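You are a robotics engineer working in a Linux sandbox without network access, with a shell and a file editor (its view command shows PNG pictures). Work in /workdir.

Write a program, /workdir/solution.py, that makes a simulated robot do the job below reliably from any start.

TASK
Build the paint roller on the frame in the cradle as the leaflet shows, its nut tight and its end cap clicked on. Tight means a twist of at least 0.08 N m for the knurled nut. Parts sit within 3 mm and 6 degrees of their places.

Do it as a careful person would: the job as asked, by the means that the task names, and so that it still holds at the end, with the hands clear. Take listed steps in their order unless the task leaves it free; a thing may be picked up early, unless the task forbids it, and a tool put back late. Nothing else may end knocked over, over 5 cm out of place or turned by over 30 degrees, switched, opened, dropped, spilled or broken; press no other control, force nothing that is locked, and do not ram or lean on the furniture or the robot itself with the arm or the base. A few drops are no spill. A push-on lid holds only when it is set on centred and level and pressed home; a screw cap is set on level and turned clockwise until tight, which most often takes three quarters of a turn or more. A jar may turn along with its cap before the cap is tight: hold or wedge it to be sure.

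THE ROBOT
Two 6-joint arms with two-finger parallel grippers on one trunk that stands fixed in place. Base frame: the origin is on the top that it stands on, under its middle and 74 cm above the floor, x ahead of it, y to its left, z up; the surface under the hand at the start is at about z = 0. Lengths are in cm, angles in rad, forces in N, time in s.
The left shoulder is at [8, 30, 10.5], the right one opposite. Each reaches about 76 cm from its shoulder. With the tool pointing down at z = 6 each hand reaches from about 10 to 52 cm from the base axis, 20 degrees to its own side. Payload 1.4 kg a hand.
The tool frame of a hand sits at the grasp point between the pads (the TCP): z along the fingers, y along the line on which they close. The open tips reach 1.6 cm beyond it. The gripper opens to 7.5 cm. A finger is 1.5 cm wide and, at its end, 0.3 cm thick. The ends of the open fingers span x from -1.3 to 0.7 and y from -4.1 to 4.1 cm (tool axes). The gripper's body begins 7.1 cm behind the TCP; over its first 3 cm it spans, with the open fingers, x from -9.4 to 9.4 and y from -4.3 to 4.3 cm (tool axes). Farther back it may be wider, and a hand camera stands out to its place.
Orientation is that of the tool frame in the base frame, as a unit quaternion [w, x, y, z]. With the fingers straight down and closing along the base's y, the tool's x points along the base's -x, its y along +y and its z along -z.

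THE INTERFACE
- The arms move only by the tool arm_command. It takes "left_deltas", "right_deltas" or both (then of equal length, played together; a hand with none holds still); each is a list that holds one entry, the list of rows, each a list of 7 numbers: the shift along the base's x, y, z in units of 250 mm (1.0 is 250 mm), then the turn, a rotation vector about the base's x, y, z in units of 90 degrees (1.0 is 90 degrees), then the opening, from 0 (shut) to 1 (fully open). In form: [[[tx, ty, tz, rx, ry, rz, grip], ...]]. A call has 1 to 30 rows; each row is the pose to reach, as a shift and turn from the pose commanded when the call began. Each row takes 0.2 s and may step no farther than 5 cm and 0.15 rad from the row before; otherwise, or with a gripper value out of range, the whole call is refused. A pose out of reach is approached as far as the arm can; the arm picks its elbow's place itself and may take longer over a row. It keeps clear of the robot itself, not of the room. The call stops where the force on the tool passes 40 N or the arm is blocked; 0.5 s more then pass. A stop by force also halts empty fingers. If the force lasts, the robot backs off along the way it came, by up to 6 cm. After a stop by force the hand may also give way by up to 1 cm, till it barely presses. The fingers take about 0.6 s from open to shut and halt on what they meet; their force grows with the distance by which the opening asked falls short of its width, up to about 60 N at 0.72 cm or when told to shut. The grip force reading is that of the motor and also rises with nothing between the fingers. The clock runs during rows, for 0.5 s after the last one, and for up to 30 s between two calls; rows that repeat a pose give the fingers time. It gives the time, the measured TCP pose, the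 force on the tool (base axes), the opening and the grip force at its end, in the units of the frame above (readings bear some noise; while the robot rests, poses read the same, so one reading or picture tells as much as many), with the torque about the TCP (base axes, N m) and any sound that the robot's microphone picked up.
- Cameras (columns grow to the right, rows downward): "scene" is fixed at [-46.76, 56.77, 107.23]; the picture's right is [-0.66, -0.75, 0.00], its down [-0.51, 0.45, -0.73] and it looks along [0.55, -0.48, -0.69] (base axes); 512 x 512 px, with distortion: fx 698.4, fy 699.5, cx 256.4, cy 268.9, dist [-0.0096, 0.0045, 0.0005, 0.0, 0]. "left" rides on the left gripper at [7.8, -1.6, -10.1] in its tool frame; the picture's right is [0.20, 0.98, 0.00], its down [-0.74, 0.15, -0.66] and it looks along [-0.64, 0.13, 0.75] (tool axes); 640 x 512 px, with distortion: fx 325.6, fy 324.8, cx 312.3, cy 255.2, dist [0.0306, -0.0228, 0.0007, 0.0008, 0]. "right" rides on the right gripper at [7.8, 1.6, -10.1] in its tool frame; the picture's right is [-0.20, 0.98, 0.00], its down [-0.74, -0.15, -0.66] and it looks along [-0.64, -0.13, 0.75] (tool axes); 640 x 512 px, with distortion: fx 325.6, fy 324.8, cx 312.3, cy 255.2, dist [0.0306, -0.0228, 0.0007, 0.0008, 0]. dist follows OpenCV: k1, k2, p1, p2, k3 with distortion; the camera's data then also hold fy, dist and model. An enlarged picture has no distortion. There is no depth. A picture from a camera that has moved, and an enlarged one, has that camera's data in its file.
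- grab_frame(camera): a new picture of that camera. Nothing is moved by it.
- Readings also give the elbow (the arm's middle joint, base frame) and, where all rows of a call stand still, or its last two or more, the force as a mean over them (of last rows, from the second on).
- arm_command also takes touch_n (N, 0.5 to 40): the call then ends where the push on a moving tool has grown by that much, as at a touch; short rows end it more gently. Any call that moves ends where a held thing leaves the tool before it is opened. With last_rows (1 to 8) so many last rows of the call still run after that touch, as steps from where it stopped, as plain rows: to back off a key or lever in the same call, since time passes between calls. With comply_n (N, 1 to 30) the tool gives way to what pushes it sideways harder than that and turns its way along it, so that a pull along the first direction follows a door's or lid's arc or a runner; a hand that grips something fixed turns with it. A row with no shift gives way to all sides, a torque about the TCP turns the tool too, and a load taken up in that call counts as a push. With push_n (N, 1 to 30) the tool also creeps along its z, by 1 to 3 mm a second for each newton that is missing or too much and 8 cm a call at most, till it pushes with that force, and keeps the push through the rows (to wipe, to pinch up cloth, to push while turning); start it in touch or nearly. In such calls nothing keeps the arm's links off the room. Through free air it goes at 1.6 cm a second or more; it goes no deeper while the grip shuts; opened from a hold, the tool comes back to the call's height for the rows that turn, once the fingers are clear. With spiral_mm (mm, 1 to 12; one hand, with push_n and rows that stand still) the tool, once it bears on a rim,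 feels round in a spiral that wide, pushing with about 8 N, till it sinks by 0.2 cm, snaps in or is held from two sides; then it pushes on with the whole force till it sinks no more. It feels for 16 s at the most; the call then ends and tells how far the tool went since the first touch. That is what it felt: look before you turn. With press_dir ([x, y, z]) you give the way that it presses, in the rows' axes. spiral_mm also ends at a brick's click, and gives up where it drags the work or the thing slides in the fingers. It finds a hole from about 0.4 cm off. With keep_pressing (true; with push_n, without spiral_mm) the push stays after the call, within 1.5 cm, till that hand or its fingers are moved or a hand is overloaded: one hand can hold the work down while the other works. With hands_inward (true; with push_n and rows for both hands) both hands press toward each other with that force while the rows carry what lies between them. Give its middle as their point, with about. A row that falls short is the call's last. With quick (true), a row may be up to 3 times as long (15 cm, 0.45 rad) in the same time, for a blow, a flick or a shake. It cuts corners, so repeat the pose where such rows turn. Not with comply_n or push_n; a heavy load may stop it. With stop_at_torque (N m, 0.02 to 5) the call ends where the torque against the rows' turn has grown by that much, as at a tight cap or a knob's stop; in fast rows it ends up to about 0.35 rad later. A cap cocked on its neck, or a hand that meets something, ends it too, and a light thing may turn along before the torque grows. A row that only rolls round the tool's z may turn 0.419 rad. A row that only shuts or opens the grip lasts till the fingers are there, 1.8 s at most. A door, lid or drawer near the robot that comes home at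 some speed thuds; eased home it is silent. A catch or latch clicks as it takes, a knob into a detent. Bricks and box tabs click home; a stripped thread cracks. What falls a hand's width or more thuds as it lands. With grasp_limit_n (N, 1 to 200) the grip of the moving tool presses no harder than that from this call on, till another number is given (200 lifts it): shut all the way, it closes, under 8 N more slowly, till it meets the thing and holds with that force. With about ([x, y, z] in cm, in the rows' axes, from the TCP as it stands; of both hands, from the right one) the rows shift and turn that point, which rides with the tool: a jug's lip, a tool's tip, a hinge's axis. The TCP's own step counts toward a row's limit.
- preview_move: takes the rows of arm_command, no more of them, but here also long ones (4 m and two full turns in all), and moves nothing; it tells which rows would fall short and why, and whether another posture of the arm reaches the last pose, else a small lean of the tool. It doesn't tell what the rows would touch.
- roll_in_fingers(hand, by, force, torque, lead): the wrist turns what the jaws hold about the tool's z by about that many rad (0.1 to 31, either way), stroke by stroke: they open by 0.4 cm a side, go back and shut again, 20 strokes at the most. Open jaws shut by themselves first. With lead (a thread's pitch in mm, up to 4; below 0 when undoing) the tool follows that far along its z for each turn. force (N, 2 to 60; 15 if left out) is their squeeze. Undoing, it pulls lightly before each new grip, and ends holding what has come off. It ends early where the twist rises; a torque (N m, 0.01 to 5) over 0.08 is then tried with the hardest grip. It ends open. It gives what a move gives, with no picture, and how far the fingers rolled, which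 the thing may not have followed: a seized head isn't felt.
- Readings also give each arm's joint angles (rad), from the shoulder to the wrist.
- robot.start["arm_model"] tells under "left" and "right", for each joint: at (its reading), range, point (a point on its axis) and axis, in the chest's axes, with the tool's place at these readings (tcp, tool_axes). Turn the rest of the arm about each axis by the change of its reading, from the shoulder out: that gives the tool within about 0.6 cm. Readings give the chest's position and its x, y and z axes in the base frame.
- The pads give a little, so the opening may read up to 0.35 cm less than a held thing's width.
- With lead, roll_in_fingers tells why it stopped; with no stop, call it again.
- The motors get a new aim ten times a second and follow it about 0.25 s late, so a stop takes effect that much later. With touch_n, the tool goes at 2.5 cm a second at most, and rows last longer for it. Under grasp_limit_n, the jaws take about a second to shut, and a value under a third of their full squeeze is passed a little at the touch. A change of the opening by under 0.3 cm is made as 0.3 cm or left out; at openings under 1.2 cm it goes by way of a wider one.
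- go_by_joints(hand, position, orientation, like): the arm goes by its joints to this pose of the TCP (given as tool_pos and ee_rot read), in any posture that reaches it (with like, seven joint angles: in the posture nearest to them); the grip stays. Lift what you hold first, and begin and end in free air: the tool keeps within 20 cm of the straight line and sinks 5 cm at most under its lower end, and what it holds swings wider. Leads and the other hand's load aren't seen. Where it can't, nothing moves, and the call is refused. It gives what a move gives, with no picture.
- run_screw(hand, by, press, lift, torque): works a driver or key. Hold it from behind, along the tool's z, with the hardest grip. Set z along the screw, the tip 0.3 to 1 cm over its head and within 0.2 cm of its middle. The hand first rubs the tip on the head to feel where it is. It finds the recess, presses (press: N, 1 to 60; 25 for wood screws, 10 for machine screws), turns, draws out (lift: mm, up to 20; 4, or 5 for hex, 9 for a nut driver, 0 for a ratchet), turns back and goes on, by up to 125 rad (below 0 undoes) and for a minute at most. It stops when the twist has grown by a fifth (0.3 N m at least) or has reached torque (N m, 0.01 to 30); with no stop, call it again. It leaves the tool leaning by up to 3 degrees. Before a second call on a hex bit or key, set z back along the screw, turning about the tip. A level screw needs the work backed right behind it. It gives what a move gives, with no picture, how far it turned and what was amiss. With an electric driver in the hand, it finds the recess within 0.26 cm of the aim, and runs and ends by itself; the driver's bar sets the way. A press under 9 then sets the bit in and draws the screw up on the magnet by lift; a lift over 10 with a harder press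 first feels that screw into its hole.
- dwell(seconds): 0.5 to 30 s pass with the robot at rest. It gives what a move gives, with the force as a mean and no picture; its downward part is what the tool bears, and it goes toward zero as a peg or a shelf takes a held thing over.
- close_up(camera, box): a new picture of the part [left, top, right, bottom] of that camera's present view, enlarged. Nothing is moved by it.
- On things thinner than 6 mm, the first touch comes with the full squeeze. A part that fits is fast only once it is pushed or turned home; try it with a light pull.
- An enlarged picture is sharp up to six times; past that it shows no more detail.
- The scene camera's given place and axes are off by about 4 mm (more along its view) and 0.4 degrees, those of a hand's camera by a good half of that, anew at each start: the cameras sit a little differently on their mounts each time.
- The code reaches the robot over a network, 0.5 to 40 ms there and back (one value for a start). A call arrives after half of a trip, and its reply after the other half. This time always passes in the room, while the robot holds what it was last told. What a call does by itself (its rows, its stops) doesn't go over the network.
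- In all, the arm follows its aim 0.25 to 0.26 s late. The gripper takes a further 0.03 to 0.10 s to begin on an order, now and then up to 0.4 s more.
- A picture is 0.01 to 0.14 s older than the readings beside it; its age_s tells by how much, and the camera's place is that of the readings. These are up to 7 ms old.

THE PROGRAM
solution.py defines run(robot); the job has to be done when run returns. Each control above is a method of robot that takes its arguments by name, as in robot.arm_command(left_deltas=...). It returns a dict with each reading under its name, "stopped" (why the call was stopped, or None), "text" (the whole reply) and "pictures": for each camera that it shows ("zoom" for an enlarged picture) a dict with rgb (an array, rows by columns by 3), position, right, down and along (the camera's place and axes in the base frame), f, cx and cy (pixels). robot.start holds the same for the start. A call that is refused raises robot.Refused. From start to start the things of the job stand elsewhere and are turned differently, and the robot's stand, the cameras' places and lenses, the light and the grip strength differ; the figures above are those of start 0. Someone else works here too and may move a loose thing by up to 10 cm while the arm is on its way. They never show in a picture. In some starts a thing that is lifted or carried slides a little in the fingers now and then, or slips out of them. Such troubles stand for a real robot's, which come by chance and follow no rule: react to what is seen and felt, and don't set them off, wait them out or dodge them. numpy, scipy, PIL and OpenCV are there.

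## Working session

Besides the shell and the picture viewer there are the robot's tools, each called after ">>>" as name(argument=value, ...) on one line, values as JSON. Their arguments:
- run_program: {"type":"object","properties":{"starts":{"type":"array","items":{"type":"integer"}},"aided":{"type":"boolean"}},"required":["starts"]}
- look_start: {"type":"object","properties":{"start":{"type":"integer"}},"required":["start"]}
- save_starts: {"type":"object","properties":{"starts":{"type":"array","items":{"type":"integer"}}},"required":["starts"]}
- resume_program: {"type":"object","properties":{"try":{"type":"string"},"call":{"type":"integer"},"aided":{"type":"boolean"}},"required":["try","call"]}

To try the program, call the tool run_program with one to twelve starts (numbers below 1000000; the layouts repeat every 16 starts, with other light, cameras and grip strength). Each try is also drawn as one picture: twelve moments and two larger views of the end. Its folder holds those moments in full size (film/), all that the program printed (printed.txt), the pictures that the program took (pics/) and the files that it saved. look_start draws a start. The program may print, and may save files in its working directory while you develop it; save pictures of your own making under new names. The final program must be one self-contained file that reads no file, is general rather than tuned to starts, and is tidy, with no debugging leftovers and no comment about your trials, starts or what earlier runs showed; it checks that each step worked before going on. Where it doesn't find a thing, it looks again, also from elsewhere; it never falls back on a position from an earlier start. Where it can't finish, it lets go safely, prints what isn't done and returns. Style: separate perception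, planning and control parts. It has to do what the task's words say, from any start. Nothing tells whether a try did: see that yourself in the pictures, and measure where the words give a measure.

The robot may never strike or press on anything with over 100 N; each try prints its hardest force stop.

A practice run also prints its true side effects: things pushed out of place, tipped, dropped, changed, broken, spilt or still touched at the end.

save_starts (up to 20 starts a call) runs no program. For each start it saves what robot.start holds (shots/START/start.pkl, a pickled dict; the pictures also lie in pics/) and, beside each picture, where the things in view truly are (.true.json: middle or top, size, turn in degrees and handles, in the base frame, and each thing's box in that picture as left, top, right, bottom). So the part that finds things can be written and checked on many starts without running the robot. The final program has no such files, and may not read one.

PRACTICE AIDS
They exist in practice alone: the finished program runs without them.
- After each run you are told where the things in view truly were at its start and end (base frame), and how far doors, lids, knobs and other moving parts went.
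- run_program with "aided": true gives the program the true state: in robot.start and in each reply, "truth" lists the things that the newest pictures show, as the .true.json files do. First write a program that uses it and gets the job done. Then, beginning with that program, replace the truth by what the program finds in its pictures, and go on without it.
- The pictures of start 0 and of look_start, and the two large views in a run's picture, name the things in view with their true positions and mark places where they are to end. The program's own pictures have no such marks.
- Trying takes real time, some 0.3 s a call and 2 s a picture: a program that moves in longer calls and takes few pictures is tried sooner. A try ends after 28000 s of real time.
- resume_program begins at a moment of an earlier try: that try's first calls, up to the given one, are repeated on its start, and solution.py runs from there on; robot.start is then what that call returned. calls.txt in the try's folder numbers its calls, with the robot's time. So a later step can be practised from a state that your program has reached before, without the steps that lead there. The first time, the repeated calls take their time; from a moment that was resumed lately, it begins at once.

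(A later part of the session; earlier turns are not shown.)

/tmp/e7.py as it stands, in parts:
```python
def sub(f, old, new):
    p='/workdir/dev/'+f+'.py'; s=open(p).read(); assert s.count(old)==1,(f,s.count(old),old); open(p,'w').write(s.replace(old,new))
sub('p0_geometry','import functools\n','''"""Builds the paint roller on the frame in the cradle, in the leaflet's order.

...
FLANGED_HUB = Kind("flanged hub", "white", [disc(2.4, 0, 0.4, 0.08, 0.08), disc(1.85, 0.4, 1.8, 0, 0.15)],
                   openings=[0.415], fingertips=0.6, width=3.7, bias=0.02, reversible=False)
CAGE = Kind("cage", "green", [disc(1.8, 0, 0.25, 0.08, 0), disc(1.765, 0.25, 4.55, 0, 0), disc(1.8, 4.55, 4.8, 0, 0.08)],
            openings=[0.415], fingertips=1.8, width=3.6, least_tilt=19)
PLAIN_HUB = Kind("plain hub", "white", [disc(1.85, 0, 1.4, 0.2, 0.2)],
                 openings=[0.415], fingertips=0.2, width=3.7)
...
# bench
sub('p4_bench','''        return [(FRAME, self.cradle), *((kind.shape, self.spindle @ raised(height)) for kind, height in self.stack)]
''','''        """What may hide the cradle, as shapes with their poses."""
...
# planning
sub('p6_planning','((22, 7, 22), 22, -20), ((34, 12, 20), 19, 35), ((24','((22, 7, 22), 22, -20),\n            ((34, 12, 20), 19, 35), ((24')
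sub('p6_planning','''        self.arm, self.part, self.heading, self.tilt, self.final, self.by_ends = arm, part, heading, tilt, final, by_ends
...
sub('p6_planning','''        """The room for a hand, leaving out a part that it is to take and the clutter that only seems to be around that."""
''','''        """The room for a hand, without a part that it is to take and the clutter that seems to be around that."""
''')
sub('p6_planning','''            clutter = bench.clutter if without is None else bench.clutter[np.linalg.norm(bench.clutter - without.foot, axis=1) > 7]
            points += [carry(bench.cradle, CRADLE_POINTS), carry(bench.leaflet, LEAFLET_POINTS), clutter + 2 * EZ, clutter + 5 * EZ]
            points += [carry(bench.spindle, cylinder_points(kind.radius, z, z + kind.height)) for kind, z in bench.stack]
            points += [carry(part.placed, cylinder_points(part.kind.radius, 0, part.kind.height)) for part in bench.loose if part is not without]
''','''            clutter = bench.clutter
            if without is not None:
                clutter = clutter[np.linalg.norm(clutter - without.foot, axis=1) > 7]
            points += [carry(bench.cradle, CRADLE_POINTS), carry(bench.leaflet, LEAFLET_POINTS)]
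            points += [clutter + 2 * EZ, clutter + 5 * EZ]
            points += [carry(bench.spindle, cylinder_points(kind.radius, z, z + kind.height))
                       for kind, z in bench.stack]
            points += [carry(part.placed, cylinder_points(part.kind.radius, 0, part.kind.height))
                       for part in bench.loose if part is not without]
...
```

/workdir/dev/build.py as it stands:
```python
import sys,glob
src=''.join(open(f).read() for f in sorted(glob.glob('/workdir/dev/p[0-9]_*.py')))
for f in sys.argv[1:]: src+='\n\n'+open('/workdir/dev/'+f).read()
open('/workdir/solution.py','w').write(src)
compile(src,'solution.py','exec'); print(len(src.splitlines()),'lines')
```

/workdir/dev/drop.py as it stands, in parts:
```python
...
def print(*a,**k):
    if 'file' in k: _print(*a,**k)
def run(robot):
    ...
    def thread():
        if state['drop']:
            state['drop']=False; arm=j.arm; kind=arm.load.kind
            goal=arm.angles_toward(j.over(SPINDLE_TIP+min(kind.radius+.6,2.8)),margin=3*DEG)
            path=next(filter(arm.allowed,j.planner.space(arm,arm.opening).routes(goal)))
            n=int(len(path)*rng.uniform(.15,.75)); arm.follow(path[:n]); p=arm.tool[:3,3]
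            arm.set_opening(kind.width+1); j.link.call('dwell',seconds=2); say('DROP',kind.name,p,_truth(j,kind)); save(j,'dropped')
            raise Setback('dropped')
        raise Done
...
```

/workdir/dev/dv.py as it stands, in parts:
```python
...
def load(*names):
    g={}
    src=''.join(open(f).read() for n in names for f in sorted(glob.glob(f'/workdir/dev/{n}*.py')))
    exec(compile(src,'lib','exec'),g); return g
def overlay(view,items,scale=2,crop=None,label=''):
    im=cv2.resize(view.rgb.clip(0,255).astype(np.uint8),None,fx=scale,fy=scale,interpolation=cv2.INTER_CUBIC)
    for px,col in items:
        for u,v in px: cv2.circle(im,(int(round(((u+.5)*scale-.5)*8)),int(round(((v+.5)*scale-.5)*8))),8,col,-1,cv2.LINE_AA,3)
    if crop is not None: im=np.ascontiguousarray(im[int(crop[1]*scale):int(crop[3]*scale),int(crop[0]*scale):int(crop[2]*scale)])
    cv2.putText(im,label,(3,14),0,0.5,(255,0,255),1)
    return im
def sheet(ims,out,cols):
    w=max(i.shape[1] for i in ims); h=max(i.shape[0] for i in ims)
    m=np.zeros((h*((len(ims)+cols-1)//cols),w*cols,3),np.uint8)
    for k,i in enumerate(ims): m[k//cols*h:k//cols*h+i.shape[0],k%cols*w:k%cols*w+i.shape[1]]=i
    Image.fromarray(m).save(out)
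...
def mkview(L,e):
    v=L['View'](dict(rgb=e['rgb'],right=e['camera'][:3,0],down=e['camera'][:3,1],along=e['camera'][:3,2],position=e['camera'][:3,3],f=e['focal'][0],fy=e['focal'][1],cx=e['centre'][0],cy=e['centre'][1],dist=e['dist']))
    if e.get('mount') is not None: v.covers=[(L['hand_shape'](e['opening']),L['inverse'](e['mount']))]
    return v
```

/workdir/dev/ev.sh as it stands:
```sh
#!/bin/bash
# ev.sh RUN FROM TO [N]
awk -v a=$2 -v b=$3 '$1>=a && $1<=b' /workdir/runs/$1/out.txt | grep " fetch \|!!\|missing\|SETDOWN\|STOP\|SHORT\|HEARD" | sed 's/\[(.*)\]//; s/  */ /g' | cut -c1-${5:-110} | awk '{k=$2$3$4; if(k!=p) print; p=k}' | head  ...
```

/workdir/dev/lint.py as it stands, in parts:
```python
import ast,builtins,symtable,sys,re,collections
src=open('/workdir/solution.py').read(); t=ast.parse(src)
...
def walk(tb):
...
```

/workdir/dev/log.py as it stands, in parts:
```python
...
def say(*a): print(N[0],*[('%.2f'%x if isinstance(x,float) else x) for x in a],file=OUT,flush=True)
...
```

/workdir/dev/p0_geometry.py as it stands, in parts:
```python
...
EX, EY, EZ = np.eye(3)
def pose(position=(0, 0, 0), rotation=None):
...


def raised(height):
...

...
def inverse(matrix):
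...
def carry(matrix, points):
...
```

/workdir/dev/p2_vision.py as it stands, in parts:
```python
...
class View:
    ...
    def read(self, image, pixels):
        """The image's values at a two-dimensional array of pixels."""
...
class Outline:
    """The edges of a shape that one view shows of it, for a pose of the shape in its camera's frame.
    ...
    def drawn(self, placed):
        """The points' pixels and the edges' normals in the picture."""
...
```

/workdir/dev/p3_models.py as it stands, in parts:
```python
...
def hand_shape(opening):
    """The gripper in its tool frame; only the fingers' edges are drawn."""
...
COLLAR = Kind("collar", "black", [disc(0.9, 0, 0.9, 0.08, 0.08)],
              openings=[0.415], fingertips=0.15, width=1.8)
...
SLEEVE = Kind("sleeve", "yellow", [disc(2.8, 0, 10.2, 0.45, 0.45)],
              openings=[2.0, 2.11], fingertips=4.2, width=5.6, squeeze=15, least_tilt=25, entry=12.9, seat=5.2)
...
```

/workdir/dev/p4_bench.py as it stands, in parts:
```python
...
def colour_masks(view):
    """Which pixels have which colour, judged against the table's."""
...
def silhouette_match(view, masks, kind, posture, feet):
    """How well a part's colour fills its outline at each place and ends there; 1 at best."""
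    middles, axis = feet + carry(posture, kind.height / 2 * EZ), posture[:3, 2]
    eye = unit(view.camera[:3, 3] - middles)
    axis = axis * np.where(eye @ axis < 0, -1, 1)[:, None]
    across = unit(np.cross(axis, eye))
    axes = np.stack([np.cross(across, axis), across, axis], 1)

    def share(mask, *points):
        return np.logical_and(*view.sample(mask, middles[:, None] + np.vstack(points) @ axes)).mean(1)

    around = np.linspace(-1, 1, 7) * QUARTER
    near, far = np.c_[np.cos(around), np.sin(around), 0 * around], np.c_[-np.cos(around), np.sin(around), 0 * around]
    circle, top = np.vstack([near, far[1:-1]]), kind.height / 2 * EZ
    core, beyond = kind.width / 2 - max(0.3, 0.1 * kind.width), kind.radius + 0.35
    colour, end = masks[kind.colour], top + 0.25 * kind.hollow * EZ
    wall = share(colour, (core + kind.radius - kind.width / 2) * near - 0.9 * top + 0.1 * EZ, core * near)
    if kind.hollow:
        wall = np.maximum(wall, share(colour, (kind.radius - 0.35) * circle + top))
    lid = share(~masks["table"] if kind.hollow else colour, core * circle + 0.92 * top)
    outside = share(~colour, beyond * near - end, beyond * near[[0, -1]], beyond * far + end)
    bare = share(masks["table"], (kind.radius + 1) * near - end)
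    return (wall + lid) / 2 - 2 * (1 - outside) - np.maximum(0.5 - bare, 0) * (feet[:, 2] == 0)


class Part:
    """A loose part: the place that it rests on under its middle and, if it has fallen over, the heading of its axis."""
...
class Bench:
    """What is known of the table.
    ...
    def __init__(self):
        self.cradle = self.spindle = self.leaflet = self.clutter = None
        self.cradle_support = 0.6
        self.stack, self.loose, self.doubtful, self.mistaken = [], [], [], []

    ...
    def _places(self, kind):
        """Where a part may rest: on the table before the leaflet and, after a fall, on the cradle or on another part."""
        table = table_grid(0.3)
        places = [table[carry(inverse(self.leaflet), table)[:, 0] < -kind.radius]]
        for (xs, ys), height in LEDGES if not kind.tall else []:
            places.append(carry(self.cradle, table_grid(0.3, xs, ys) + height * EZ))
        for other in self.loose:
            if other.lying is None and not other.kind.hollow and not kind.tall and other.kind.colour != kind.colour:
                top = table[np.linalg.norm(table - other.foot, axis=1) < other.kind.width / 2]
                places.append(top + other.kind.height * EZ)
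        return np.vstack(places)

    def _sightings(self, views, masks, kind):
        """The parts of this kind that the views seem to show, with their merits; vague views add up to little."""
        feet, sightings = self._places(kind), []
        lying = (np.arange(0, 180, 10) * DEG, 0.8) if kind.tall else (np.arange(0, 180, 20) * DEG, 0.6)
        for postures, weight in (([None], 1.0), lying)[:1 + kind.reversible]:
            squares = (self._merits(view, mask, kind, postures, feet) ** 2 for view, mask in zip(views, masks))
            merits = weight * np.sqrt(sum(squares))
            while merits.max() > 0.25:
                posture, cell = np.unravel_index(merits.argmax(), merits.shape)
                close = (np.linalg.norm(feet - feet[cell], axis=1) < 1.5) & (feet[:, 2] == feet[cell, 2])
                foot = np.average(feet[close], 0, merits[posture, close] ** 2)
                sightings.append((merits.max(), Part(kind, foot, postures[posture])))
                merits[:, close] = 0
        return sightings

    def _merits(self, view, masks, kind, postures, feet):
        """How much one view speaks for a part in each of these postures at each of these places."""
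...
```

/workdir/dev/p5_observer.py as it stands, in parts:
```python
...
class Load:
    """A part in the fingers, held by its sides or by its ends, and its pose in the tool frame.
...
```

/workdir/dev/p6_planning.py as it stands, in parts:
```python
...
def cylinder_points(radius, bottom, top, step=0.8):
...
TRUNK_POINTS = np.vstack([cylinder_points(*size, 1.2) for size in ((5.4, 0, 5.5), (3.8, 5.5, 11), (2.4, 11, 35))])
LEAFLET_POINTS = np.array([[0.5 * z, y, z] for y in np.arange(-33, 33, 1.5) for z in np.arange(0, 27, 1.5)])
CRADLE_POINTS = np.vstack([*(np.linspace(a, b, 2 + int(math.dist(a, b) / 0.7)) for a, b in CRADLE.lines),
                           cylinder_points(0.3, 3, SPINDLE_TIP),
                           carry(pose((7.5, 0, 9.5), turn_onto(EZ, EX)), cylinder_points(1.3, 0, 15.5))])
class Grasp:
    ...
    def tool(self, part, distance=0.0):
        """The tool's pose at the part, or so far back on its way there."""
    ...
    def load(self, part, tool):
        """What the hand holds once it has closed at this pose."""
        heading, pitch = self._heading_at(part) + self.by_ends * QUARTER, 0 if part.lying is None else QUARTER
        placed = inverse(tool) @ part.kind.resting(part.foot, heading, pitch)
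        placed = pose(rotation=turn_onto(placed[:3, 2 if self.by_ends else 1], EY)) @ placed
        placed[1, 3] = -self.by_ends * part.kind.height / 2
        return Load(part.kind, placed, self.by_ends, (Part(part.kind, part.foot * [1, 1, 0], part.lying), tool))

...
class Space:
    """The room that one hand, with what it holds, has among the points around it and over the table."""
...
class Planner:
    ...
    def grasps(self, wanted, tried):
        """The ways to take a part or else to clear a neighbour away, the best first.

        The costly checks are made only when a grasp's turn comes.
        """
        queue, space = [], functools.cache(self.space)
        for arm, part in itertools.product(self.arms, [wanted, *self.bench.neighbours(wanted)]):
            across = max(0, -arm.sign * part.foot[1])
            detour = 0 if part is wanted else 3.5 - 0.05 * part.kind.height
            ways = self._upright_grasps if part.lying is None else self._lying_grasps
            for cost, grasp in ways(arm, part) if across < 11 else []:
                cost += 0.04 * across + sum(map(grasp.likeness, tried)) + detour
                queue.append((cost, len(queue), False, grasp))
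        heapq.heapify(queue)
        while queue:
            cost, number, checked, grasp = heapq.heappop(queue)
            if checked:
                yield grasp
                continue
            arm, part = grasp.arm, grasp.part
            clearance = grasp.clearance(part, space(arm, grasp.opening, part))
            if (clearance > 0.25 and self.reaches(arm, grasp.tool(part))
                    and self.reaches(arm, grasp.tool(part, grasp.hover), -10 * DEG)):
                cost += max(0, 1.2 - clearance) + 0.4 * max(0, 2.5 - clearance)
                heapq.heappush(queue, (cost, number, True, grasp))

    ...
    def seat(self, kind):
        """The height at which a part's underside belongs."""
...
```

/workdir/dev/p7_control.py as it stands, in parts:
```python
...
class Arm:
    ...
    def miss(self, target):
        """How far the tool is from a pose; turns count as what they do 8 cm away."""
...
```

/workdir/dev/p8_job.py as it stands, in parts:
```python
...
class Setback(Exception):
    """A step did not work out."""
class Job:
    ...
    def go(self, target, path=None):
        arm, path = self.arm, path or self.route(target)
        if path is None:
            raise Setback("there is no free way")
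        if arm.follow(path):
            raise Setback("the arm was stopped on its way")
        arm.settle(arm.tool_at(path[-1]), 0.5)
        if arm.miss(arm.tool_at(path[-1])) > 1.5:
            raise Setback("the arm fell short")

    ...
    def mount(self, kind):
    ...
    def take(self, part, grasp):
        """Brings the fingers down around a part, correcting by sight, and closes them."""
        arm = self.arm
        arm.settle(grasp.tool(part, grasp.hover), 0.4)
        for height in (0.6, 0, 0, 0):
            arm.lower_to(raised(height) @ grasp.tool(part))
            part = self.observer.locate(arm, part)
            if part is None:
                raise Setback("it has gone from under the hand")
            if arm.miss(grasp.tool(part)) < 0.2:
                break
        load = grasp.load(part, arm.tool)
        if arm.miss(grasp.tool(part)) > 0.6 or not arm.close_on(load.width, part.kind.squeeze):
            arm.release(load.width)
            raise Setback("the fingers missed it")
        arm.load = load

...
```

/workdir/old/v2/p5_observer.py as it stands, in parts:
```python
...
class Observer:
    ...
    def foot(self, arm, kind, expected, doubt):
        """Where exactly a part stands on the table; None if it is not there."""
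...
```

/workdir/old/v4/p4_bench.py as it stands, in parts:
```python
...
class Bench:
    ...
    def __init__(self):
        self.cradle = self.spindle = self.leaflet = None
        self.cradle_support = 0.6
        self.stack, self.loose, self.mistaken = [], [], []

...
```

```bash
cd /workdir && cat > dev/m25.py <<'E'
import sys; sys.path.insert(0,'/workdir/dev')
from dv import *
L=load('p0','p1','p2','p3','p4'); globals().update(L); k=SLEEVE; ims=[]; R=[]
for f in sorted(glob.glob('/workdir/sv/*.pkl')):
    d=pickle.load(open(f,'rb')); b=Bench(); vars(b).update(d['bench']); V=[]
    for e in d['views']:
        v=mkview(L,e); v.covers=[(hand_shape(o),p) for o,p in e['own']]; V.append(v)
    M=[colour_masks(v) for v in V]; feet=b._places(k); m=np.array([b._merits(v,mm,k,[None],feet)[0] for v,mm in zip(V,M)])
    T=[t[1] for t in d['truth'] if t[0]=='sleeve'][0]; dist=np.linalg.norm(feet[:,:2]-T[:2],axis=1); s=np.sqrt((m**2).sum(0)); c=(s*(dist>5)).argmax(); t=(s*(dist<2)).argmax()
    i=m[:,c].argmax(); R.append((s[t],s[c]))
    print(f[-11:-4],'true %.2f'%s[t],' '.join('%d'%(x*9.9) for x in m[:,t]),'| false %.2f'%s[c],feet[c,:2].round(0),' '.join('%d'%(x*9.9) for x in m[:,c]))
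    v=V[i]; P=inverse(v.camera)@pose(feet[c]); px=Outline(v,k.shape,P,spacing=8).drawn(P)[0]; im=overlay(v,[(px,(255,0,255))],1)
    im=np.where(M[i]['yellow'][...,None],(im*0.5+np.array([0,0,127])).astype(np.uint8),im)
    ims.append((s[c],cv2.resize(im[::-1,::-1] if v.covers else im,(480,384))))
print(np.median(R,0),np.min(R,0),np.max(R,0))
sheet([i for _,i in sorted(ims,key=lambda e:-e[0])[:12]],'/tmp/a.png',4)
E
python3 dev/m25.py
```

```text
start24 true 2.28 9 9 0 8 0 6 0 9 0 0 0 9 | false 0.67 [39. 19.] 2 2 0 5 0 0 0 0 0 0 0 0
start25 true 2.02 9 9 0 0 9 0 0 7 0 0 0 6 | false 0.97 [25. 21.] 1 0 3 0 7 4 0 0 0 0 0 0
start26 true 1.36 7 5 0 9 0 0 0 0 0 0 0 0 | false 0.62 [49. 10.] 0 0 0 0 0 0 0 3 3 0 4 0
start27 true 2.58 9 9 0 8 9 0 0 9 7 7 0 7 | false 0.98 [42. 12.] 3 3 0 7 3 0 0 0 0 0 0 0
start32 true 2.07 3 0 9 0 9 9 0 8 0 0 0 5 | false 0.76 [27. 15.] 0 0 3 3 0 5 0 0 0 0 0 0
start35 true 1.44 8 5 0 9 0 0 0 0 0 0 0 0 | false 0.65 [14.  6.] 0 0 0 6 0 0 0 0 0 0 0 0
start37 true 1.71 9 8 0 0 9 4 0 0 0 0 0 0 | false 0.71 [20. 21.] 5 4 0 1 0 0 0 0 0 0 0 0
_start1 true 2.00 9 9 0 9 0 0 0 0 0 0 0 9 | false 0.62 [51. 11.] 0 0 0 0 0 0 0 3 3 0 4 0
start12 true 1.73 9 9 0 9 0 0 0 0 0 0 0 0 | false 1.02 [10.  4.] 7 7 0 0 0 0 0 0 0 0 0 0
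start15 true 2.74 9 9 0 8 9 4 0 9 7 9 5 9 | false 0.79 [36.  9.] 0 0 0 0 7 0 0 0 0 0 0 0
_start4 true 2.19 8 9 0 7 0 0 0 0 9 6 0 9 | false 0.63 [48. -9.] 0 0 4 4 0 0 0 0 0 0 0 0
_start6 true 1.89 9 9 0 9 0 0 0 0 0 0 0 7 | false 0.86 [16. 18.] 0 0 0 8 0 0 0 0 0 0 0 0
_start7 true 1.94 9 9 0 8 9 0 0 0 0 0 0 0 | false 0.62 [49. 12.] 0 0 0 0 0 0 0 0 3 3 4 0
_start1 true 2.00 9 9 0 9 0 0 0 0 0 0 0 9 | false 0.62 [51. 11.] 0 0 0 0 0 0 0 3 3 0 4 0
start15 true 2.80 9 9 0 8 9 4 0 9 7 9 6 9 | false 0.72 [36. 13.] 0 0 0 0 0 0 0 0 7 0 0 0
_start3 true 1.73 9 9 0 9 0 0 0 0 0 0 0 0 | false 0.65 [14.  6.] 0 0 0 6 0 0 0 0 0 0 0 0
_start4 true 2.23 9 9 0 0 0 0 0 8 9 6 0 9 | false 0.79 [28.  6.] 3 1 0 6 0 0 0 0 0 0 0 0
_start6 true 1.86 9 9 0 9 0 0 0 0 0 0 0 7 | false 0.86 [16. 18.] 0 0 0 8 0 0 0 0 0 0 0 0
_start9 true 1.98 6 6 8 0 9 8 0 2 0 0 0 6 | false 0.81 [27. 21.] 0 0 5 0 5 1 0 0 0 0 0 0
start28 true 1.41 8 4 0 9 0 0 0 0 0 0 0 0 | false 0.53 [49.  8.] 0 0 0 0 0 0 0 3 3 0 3 0
start29 true 2.73 9 9 0 8 8 0 0 9 9 9 0 9 | false 0.92 [34. 10.] 6 6 0 0 0 0 0 0 0 0 0 0
start30 true 1.46 9 0 0 9 3 0 0 0 0 0 0 0 | false 0.89 [17. 15.] 0 0 0 5 7 0 0 0 0 0 0 0
start31 true 2.49 5 5 0 8 9 4 0 9 7 9 0 9 | false 0.86 [37.  8.] 0 0 0 0 8 0 0 0 0 0 0 0
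start33 true 1.41 0 0 0 9 0 0 0 0 0 0 0 9 | false 0.72 [17. 18.] 0 0 0 7 0 0 0 0 0 0 0 0
start34 true 1.33 8 0 0 0 0 0 0 0 9 0 0 0 | false 0.79 [11. -1.] 0 0 0 0 0 0 0 0 7 0 0 0
start36 true 1.76 0 0 0 8 0 0 0 0 9 6 0 9 | false 0.62 [51. -8.] 0 0 3 3 0 4 0 0 0 0 0 0
[1.961 0.74 ] [1.333 0.529] [2.803 1.021]
```

View /tmp/a.png

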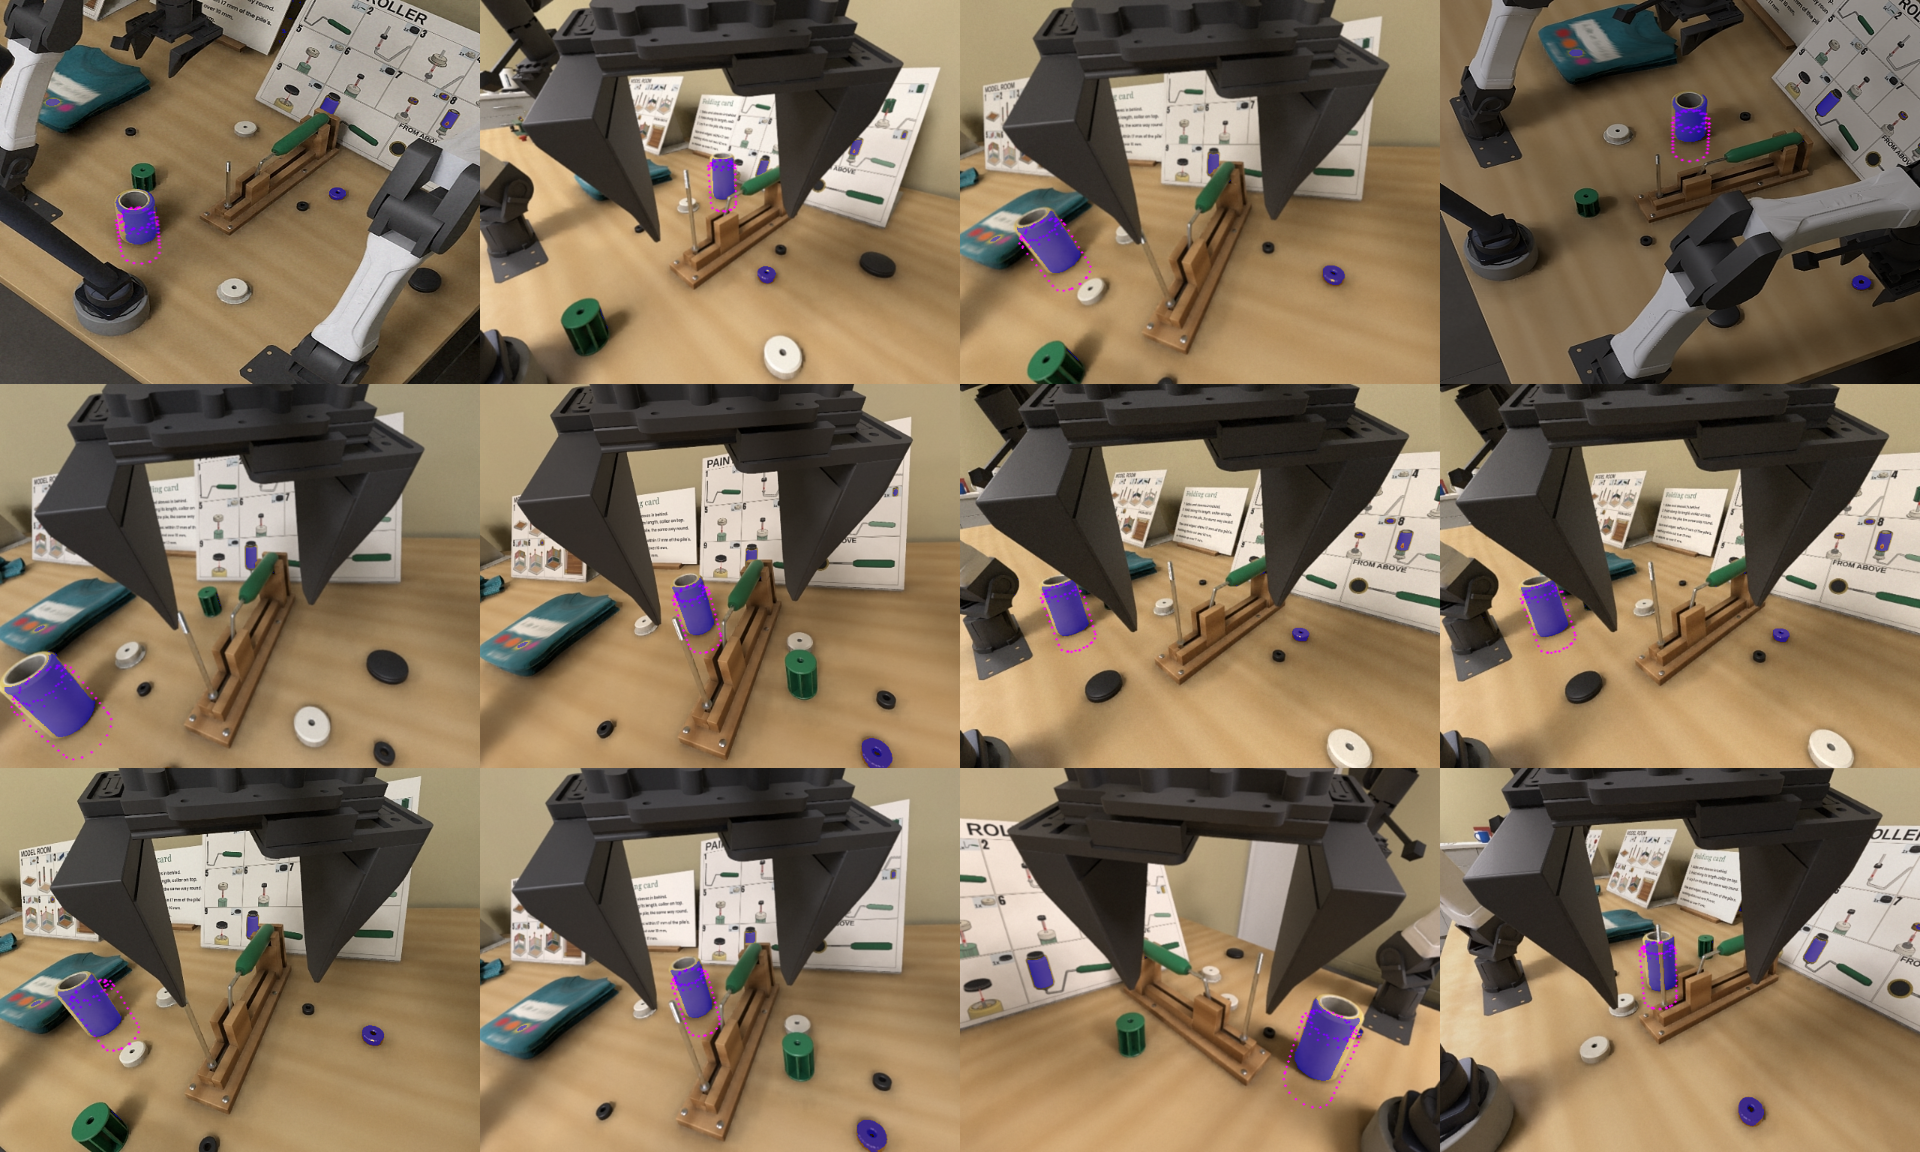

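```bash
cd /workdir && export OMP_NUM_THREADS=1; (python3 dev/m15.py scene 1 SLEEVE | cut -c1-420 & python3 dev/m15.py hand 2 SLEEVE | cut -c1-420; wait); cat > /tmp/e9.py <<'E'
exec(open('/tmp/e7.py').read().split("sub('p0_geometry'")[0])
sub('p4_bench','''    if kind.hollow:
        wall = np.maximum(wall, share(colour, (kind.radius - 0.35) * circle + top))
    lid = share(~masks["table"] if kind.hollow else colour, core * circle + 0.92 * top)
''','''    if kind.hollow:
        wall = np.maximum(wall, share(colour, (kind.radius - 0.35) * circle + top))
        lid = share(~masks["table"] & ~colour, 0.6 * core * circle + top)
    else:
        lid = share(colour, core * circle + 0.92 * top)
''')
E
python3 /tmp/e9.py; echo AFTER; (python3 dev/m15.py scene 1 SLEEVE | cut -c1-420 & python3 dev/m15.py hand 2 SLEEVE | cut -c1-420; wait); python3 dev/m25.py | tail -9
```

```text
sleeve 184 hist [ 22   0   0  19  38 105] false 0.93 028_start15:225(40,12) 0.58 025_start9:94(52,11) 0.58 025_start9:471(52,11) n>.6: 1 against 0 []
  low 0.70 022_start0:28 0.70 022_start0:29 0.70 022_start0:31 0.70 022_start0:33 0.70 022_start0:35 0.70 022_start0:37 0.70 022_start0:39 0.70 022_start0:41 0.70 022_start0:43 0.72 022_start7:80 0.72 022_start7:111 0.70 025_start0:28 0.00 025_start5:91L 0.00 025_start5:122L 0.00 025_start5:154L 0.00 025_start5:185L 0.00 025_start5:219L 0.00 025_start5:371L 0.00 025_start5:383L 0.00 025_start5:428L 0.00 025_start5:47
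0.11 s/view
sleeve 223 hist [163   1   7   5  12  35] false 0.72 025_start5:577(14,15) 0.72 025_start5:447(15,16) 0.70 025_start0:130(21,10) n>.6: 11 against 0 []
  low 0.64 025_start0:28 0.70 025_start0:28 0.72 025_start3:414 0.46 025_start5:28 0.00 025_start5:189L 0.00 025_start5:379L 0.00 025_start5:388L 0.80 025_start5:392L 0.00 025_start5:396L 0.61 025_start5:402L 0.00 025_start5:407L 0.00 025_start5:411L 0.00 025_start5:415L 0.00 025_start5:433L 0.80 025_start5:437L 0.00 025_start5:441L 0.56 025_start5:447L 0.00 025_start5:451L 0.00 025_start5:455L 0.00 025_start5:459L 0
0.15 s/view
AFTER
sleeve 184 hist [ 22   0   0  19  35 108] false 0.93 028_start15:225(40,12) 0.40 025_start6:501(30,0) 0.36 028_start15:590(31,-1L) n>.6: 1 against 0 []
  low 0.70 022_start0:28 0.70 022_start0:29 0.70 022_start0:31 0.70 022_start0:33 0.70 022_start0:35 0.70 022_start0:37 0.70 022_start0:39 0.70 022_start0:41 0.70 022_start0:43 0.72 022_start7:80 0.72 022_start7:111 0.70 025_start0:28 0.00 025_start5:91L 0.00 025_start5:122L 0.00 025_start5:154L 0.00 025_start5:185L 0.00 025_start5:219L 0.00 025_start5:371L 0.00 025_start5:383L 0.00 025_start5:428L 0.00 025_start5:47
0.10 s/view
sleeve 223 hist [162   1   5   6  13  36] false 0.80 025_start8:28(46,35L) 0.70 025_start0:130(21,10) 0.63 028_start15:40(48,17L) n>.6: 3 against 0 []
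  low 0.64 025_start0:28 0.70 025_start0:28 0.52 025_start5:28 0.00 025_start5:189L 0.00 025_start5:379L 0.00 025_start5:388L 0.80 025_start5:392L 0.00 025_start5:396L 0.70 025_start5:402L 0.00 025_start5:407L 0.00 025_start5:411L 0.00 025_start5:415L 0.00 025_start5:433L 0.80 025_start5:437L 0.00 025_start5:441L 0.70 025_start5:447L 0.00 025_start5:451L 0.00 025_start5:455L 0.00 025_start5:459L 0.00 025_start5:474L 
0.13 s/view
_start9 true 2.01 6 6 8 0 9 8 0 2 0 0 0 6 | false 0.38 [29. 20.] 0 0 0 0 0 3 0 0 0 0 0 0
start28 true 1.41 8 4 0 9 0 0 0 0 0 0 0 0 | false 0.46 [ 38. -11.] 0 0 2 2 0 0 2 0 0 0 0 0
start29 true 2.73 9 9 0 8 8 0 0 9 9 9 0 9 | false 0.43 [25. 36.] 3 3 0 0 0 0 0 0 0 0 0 0
start30 true 1.46 9 0 0 9 3 0 0 0 0 0 0 0 | false 0.44 [19. 25.] 0 0 0 0 0 0 0 0 0 0 0 4
start31 true 2.53 4 6 0 8 9 4 0 9 7 9 4 9 | false 0.58 [44. 15.] 0 0 0 5 0 0 0 0 0 0 0 0
start33 true 1.41 0 0 0 9 0 0 0 0 0 0 0 9 | false 0.43 [53.  9.] 0 0 0 0 0 0 0 3 3 0 0 0
start34 true 1.33 8 0 0 0 0 0 0 0 9 0 0 0 | false 0.43 [19. 36.] 3 3 0 0 0 0 0 0 0 0 0 0
start36 true 1.77 0 0 0 8 0 0 0 0 9 7 0 9 | false 0.38 [32. 18.] 0 0 0 3 0 0 0 0 0 0 0 0
[1.972 0.432] [1.333 0.315] [2.824 0.583]
```

```bash
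cd /workdir && cat > /tmp/e10.py <<'E'
exec(open('/tmp/e7.py').read().split("sub('p0_geometry'")[0])
sub('p6_planning','''        """The room for a hand, without a part that it is to take and the clutter that seems to be around that."""
        bench, points = self.bench, [TRUNK_POINTS]
        if bench.leaflet is not None:
            clutter = bench.clutter
            if without is not None:
                clutter = clutter[np.linalg.norm(clutter - without.foot, axis=1) > 7]
            points += [carry(bench.cradle, CRADLE_POINTS), carry(bench.leaflet, LEAFLET_POINTS)]
            points += [clutter + 2 * EZ, clutter + 5 * EZ]
            points += [carry(bench.spindle, cylinder_points(kind.radius, z, z + kind.height))
                       for kind, z in bench.stack]
            points += [carry(part.placed, cylinder_points(part.kind.radius, 0, part.kind.height))
                       for part in bench.loose if part is not without]
        return Space(arm, np.vstack(points), opening)
''','''        """The room for a hand.  A part that it is to take is left out, with what it rests on and seeming clutter."""
        bench = self.bench
        if bench.leaflet is None:
            return Space(arm, TRUNK_POINTS, opening)
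        clutter, parts, floor = bench.clutter, bench.loose + bench.doubtful, 0.0
        if without is not None:
            clutter = clutter[np.linalg.norm(clutter - without.foot, axis=1) > 7]
            parts, floor = [part for part in parts if part is not without], without.foot[2]
        bodies = [(part.kind, part.placed) for part in parts]
        bodies += [(kind, bench.spindle @ raised(height)) for kind, height in bench.stack]
        points = np.vstack([TRUNK_POINTS, carry(bench.cradle, CRADLE_POINTS), carry(bench.leaflet, LEAFLET_POINTS),
                            clutter + 2 * EZ, clutter + 5 * EZ,
                            *(carry(placed, cylinder_points(kind.radius, 0, kind.height)) for kind, placed in bodies)])
        return Space(arm, points[points[:, 2] > floor + 0.05], opening)
''')
sub('p6_planning','''        queue, space = [], functools.cache(self.space)
''','''        queue, space = [], functools.cache(self.space)
        wanted = next(filter(wanted.bears, self.bench.loose), wanted)
''')
sub('p6_planning','''(Part(part.kind, part.foot * [1, 1, 0], part.lying), tool))''','''(Part(part.kind, np.r_[part.foot[:2], self.part.foot[2]], part.lying), tool))''')
sub('p6_planning','''        return Load(part.kind, placed, self.by_ends, (Part(part.kind, np.r_[part.foot[:2], self.part.foot[2]], part.lying), tool))
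''','''        origin = Part(part.kind, np.r_[part.foot[:2], self.part.foot[2]], part.lying)
        return Load(part.kind, placed, self.by_ends, (origin, tool))
''')
sub('p8_job','''            if arm.miss(grasp.tool(part)) < 0.2:
                break
''','''            if arm.miss(grasp.tool(part)) < 0.2 or arm.push > 9:
                break
''')
E
python3 /tmp/e10.py; awk 'length>120{print FILENAME": "FNR": "length}' dev/p[0-9]_*.py; python3 dev/build.py; python3 dev/lint.py; cat dev/r.py; grep -v "   fit" runs/034_start30/out.txt | awk '$1>=720 && $1<=750' | cut -c1-170 | grep -v missing
```

```text
dev/p4_bench.py: 197: 121
1941 lines
def run(robot):
    j=load(robot,'/workdir/runs/029_start13/state_150.pkl')
    try:
        CAP.upright=UPTURNED_CAP
        try: j.turn_over()
        finally: CAP.upright=CAP
        j.recover(); say('FLIPPED',tr(CAP)); j.bench.loose[-1].kind=CAP
        save(j,'cap flipped')
        j.mount(FLANGED_HUB); say('MOUNTED',tr(FLANGED_HUB)); j.bench.stack.append((FLANGED_HUB,j.planner.seat(FLANGED_HUB))); j.to_do.pop(0); j.recover(); save(j,'hub on')
        part=j.find(CAP); g=j.choose_grasp(part,[]); j.fetch(part,g)
    except Exception as e: print('stopped',e); say(traceback.format_exc())
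721  go left [22.87 38.84 21.04] miss 0.21 margin 14.60
722   PREVIEW left hand would fall short: row 1, 2, 3, 4 (row 1: the arm would meet the robot's body; short by 3.2 cm and 0.07 rad; no
723   PREVIEW left hand would fall short: row 1, 2, 3, 4 (row 1: the arm would meet the robot's body; short by 3.1 cm and 0.087 rad; n
724   PREVIEW left hand would fall short: row 1, 2, 3, 4 (row 1: the arm would meet the robot's body; short by 1.7 cm and 0.017 rad; n
725   PREVIEW left hand would fall short: row 1, 2, 3, 4 (row 1: the arm would meet the robot's body; short by 2.1 cm and 0.07 rad; no
726   PREVIEW left hand would fall short: row 4 (row 4: the arm would meet the robot's body; short by 2.1 cm and 0.0 rad; no clear pos
727   PREVIEW left hand would fall short: row 2, 3, 4 (row 2: the arm would meet the robot's body; short by 2.3 cm and 0.0 rad; no cle
728 fetch collar [24.43 33.56] None [([24.9, 1.1, 4.4], 1), ([25.3, 0.3, 13.8], 59)] left aside -30 tilt 16 
731   STOP stopped in row 17 (left hand): the force on the tool passed its limit at 45 N (the reading
731 !! go the arm was stopped on its way
731 !! fetch the arm was stopped on its way
734  go left [22.91 38.93 21.12] miss 0.16 margin 14.58
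736   PREVIEW left hand would fall short: row 1, 2, 3, 4 (row 1: the arm would meet the robot's body; short by 2.9 cm and 0.052 rad; n
737   PREVIEW left hand would fall short: row 1, 2, 3, 4 (row 1: the arm would meet the robot's body; short by 3.1 cm and 0.07 rad; no
738   PREVIEW left hand would fall short: row 1, 2, 3, 4 (row 1: the arm would meet the robot's body; short by 0.7 cm and 0.017 rad; n
739   PREVIEW left hand would fall short: row 1, 2, 3, 4 (row 1: the arm would meet the robot's body; short by 2.1 cm and 0.07 rad; no
740   PREVIEW left hand would fall short: row 4 (row 4: the arm would meet the robot's body; short by 0.6 cm and 0.0 rad; no clear pos
741 fetch collar [24.43 33.56] None [([24.9, 1.1, 4.4], 1), ([25.3, 0.3, 13.8], 59)] left aside 22 tilt 16 
745  go left [24.53 33.42  4.61] miss 0.30 margin 33.62
747   foot None None None F -1.20
747 !! fetch it is not as it seemed to be
750  go left [22.8  39.07 21.07] miss 0.22 margin 15.03
```

```bash
cd /workdir && cat > /tmp/e11.py <<'E'
exec(open('/tmp/e7.py').read().split("sub('p0_geometry'")[0])
sub('p4_bench','''"""Where a part may rest: on the table before the leaflet and, after a fall, on the cradle or on another part."""''','''"""Where a part may rest: on the table before the leaflet or, after a fall, on the cradle or another part."""''')
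sub('p4_bench','''                sightings.append((merits.max(), Part(kind, foot, postures[posture])))
''','''                amid_clutter = (np.linalg.norm(self.clutter - foot, axis=1) < 1.1).any()
                sightings.append((merits.max() / (1 + amid_clutter), Part(kind, foot, postures[posture])))
''')
sub('p4_bench','''        self.cradle = self.spindle = self.leaflet = self.clutter = None
        self.cradle_support = 0.6
''','''        self.cradle = self.spindle = self.leaflet = None
        self.cradle_support, self.clutter = 0.6, np.zeros((0, 3))
''')
E
python3 /tmp/e11.py; cat > dev/r.py <<'E'
def run(robot):
    j=load(robot,'/workdir/runs/034_start30/state_147.pkl')
    try:
        j.to_do=j.to_do[:]; 
        for kind in (FLANGED_HUB,CAGE,PLAIN_HUB,COLLAR):
            j.mount(kind); j.bench.stack.append((kind,j.planner.seat(kind))); j.to_do.pop(0); print(kind.name,N[0])
    except Exception as e: print('stopped',e); say(traceback.format_exc())
E
python3 dev/build.py log.py r.py
```

```text
2030 lines
```

>>> resume_program(try="034_start30", call=147, aided=true)

```text
start 30: the program ran to its end; ended at 584 s after 202 calls; force stops 0; side effects: none; picture: runs/035_start30/film.png
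truly, at the start (base frame, cm): spindle collar middle [24.3, 13.0, 0.5], turned 87.0 degrees; spindle collar middle [26.8, -16.5, 0.5], turned 84.0 degrees; flanged roller hub middle [28.3, 20.2, 0.9], turned 19.0 degrees; roller cage middle [42.0, 12.4, 2.4], turned -2.0 degrees; plain roller hub middle [27.0, -9.6, 0.7], turned 70.0 degrees; roller sleeve middle [17.8, 20.0, 5.1], turned -1.0 degrees; knurled nut middle [16.9, 2.5, 0.6], turned -99.0 degrees; roller end cap middle [37.3, -16.8, 0.6], turned -27.0 degrees; folded teal t-shirt middle [33.7, 42.5, 3.1], turned -89.0 degrees; folded teal t-shirt middle [34.0, 42.9, 1.0], turned -91.0 degrees; roller frame middle [36.2, 1.0, 9.3], turned 0.0 degrees; leaflet middle [63.5, 3.1, 13.3], turned -81.0 degrees
truly, at the end (base frame, cm): spindle collar middle [24.8, 1.3, 13.3], turned 116.0 degrees; flanged roller hub middle [24.8, 1.0, 5.7], turned -71.0 degrees; roller cage middle [24.8, 1.2, 9.0], turned -53.0 degrees; plain roller hub middle [24.8, 1.2, 12.1], turned 123.0 degrees; roller sleeve middle [17.8, 20.0, 5.1], turned -1.0 degrees; knurled nut middle [16.9, 2.5, 0.6], turned -99.0 degrees; roller end cap middle [37.3, -16.8, 0.6], turned -27.0 degrees; roller frame middle [36.0, 1.0, 9.3], turned 0.0 degrees; folded teal t-shirt middle [33.7, 42.5, 3.1], turned -89.0 degrees; folded teal t-shirt middle [34.0, 42.9, 1.0], turned -91.0 degrees; leaflet middle [63.5, 3.1, 13.3], turned -81.0 degrees
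flanged hub 189
cage 227
plain hub 303
collar 349
```

```bash
cd /workdir && bash dev/ev.sh 035_start30 0 400 30 170; grep "  foot" runs/035_start30/out.txt | sed -n 7,10p; grep -v "   fit" runs/034_start34/out.txt | awk '($1>=215 && $1<=262)' | cut -c1-150 | grep -v "SAVED\|missing"; bash dev/ev.sh 034_start36 440 570; python3 dev/tl.py 034_start36 034_start34 | cut -c1-400
```

```text
151 fetch flanged hub [28.36 19.25] None left aside 60 tilt 16 
193 fetch cage [42.08 11.65] None left aside 22 tilt 19 
231 fetch collar [ 27.93 -10.53] None right aside 7 tilt 16 
244 SETDOWN
255 fetch plain hub [ 27.25 -10.33] None right aside -38 tilt 16 
307 fetch collar [ 26.14 -21.99] None right aside 0 tilt 16 
236   foot collar [ 27.94 -10.65   1.58] None F 1.10
239   foot collar [ 27.96 -10.64   1.56] None F 1.30
241   foot collar [ 27.93 -10.64   1.54] None F 0.70
260   foot plain hub [ 27.13 -10.57   0.1 ] None F 1.10
215 ON plain hub -0.09 [([20.0, 1.0, 12.1], 0)]
215 ===== collar cpu 105
218  go left [22.95 39.11 21.01] miss 0.12 margin 14.60
220 fetch collar [19.37 -5.34] None [([19.5, -6.2, 0.5], 0), ([20.0, 1.0, 4.4], 0)] left aside 8 tilt -14 
224  go left [19.46 -5.82  4.58] miss 0.25 margin 2.96
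226   foot collar [19.16 -5.4   0.26] None F -0.40
229   foot collar [19.15 -5.51  0.25] None F 0.50
231   foot collar [19.15 -5.48  0.22] None F 0.80
234 fetched left 1.65 [-0.1  -0.    1.77] [ 0.24  0.   -0.97]
234 SETDOWN
237   HEARD thud
237   STOP stopped in row 27 (left hand): the held thing left the tool; the commanded pose is now the
237 !! go the arm was stopped on its way
237 !! set_down the arm was stopped on its way
237 !! recover the arm was stopped on its way
237  release F [-0.6  0.9  0.6] M -0.01
241  go left [22.93 39.02 21.14] miss 0.16 margin 14.04
243 fetch collar [32.84 15.87] None [([33.1, 15.1, 0.5], 0), ([20.0, 1.0, 4.4], 0)] left aside 0 tilt 16 
246  go left [32.73 16.08  4.67] miss 0.17 margin 48.28
248   foot collar [32.73 15.88  0.16] None F 1.40
251   foot collar [32.7  15.82  0.09] None F 0.40
253   foot collar [32.73 15.84  0.13] None F 1.50
256 fetched left 1.65 [ 0.36 -0.    1.73] [-0.28 -0.   -0.96]
258  go left [19.61  2.35 19.59] miss 0.40 margin 13.79
260   spindle [ 0.06  0.06 16.4 ]
454 STOP stopped in row 7 (left hand): the held thing left the tool; the commanded pose is now the 
454 !! go the arm was stopped on its way
454 !! thread the arm was stopped on its way
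458 missing ['sleeve'] end(19.4,-28.5)
466 fetch sleeve [31.95 10.27] None left aside 15 tilt 25 
517 fetch end cap [ 19.37 -28.5 ] None right aside -52 tilt 16 
564 HEARD snap
034_start34 knurled nut 415-419 [  9.8 -16.5]->[ 28.3 -13.1] tilt 0 | knurled nut 419-425 [ 28.3 -13.1]->[ 28.6 -12.4] tilt 0
034_start36 
```

```bash
cd /workdir && cat > /tmp/e12.py <<'E'
exec(open('/tmp/e7.py').read().split("sub('p0_geometry'")[0])
sub('p8_job','''            raise Setback("the arm was stopped on its way")
''','''            raise Setback("it has slipped out" if arm.load and not arm.laden else "the arm was stopped on its way")
''')
E
python3 /tmp/e12.py; sed -i 's/rng.uniform(.15,.75)/rng.uniform(.6,.9)/' dev/drop.py; python3 dev/build.py log.py drop.py; cat dev/drops.sh
```

```text
2059 lines
#!/bin/bash
for d in "$@"; do echo "== $d"; grep -E "DROP|RECOVERED|FAILED|END" $d | cut -c1-150 | sed 's/RECOVERED [a-z ]*/ok /; s/  */ /g' | awk '/DROP/{printf "\n%s",$0;next}{printf " -> %s",$0}'; echo; done
```

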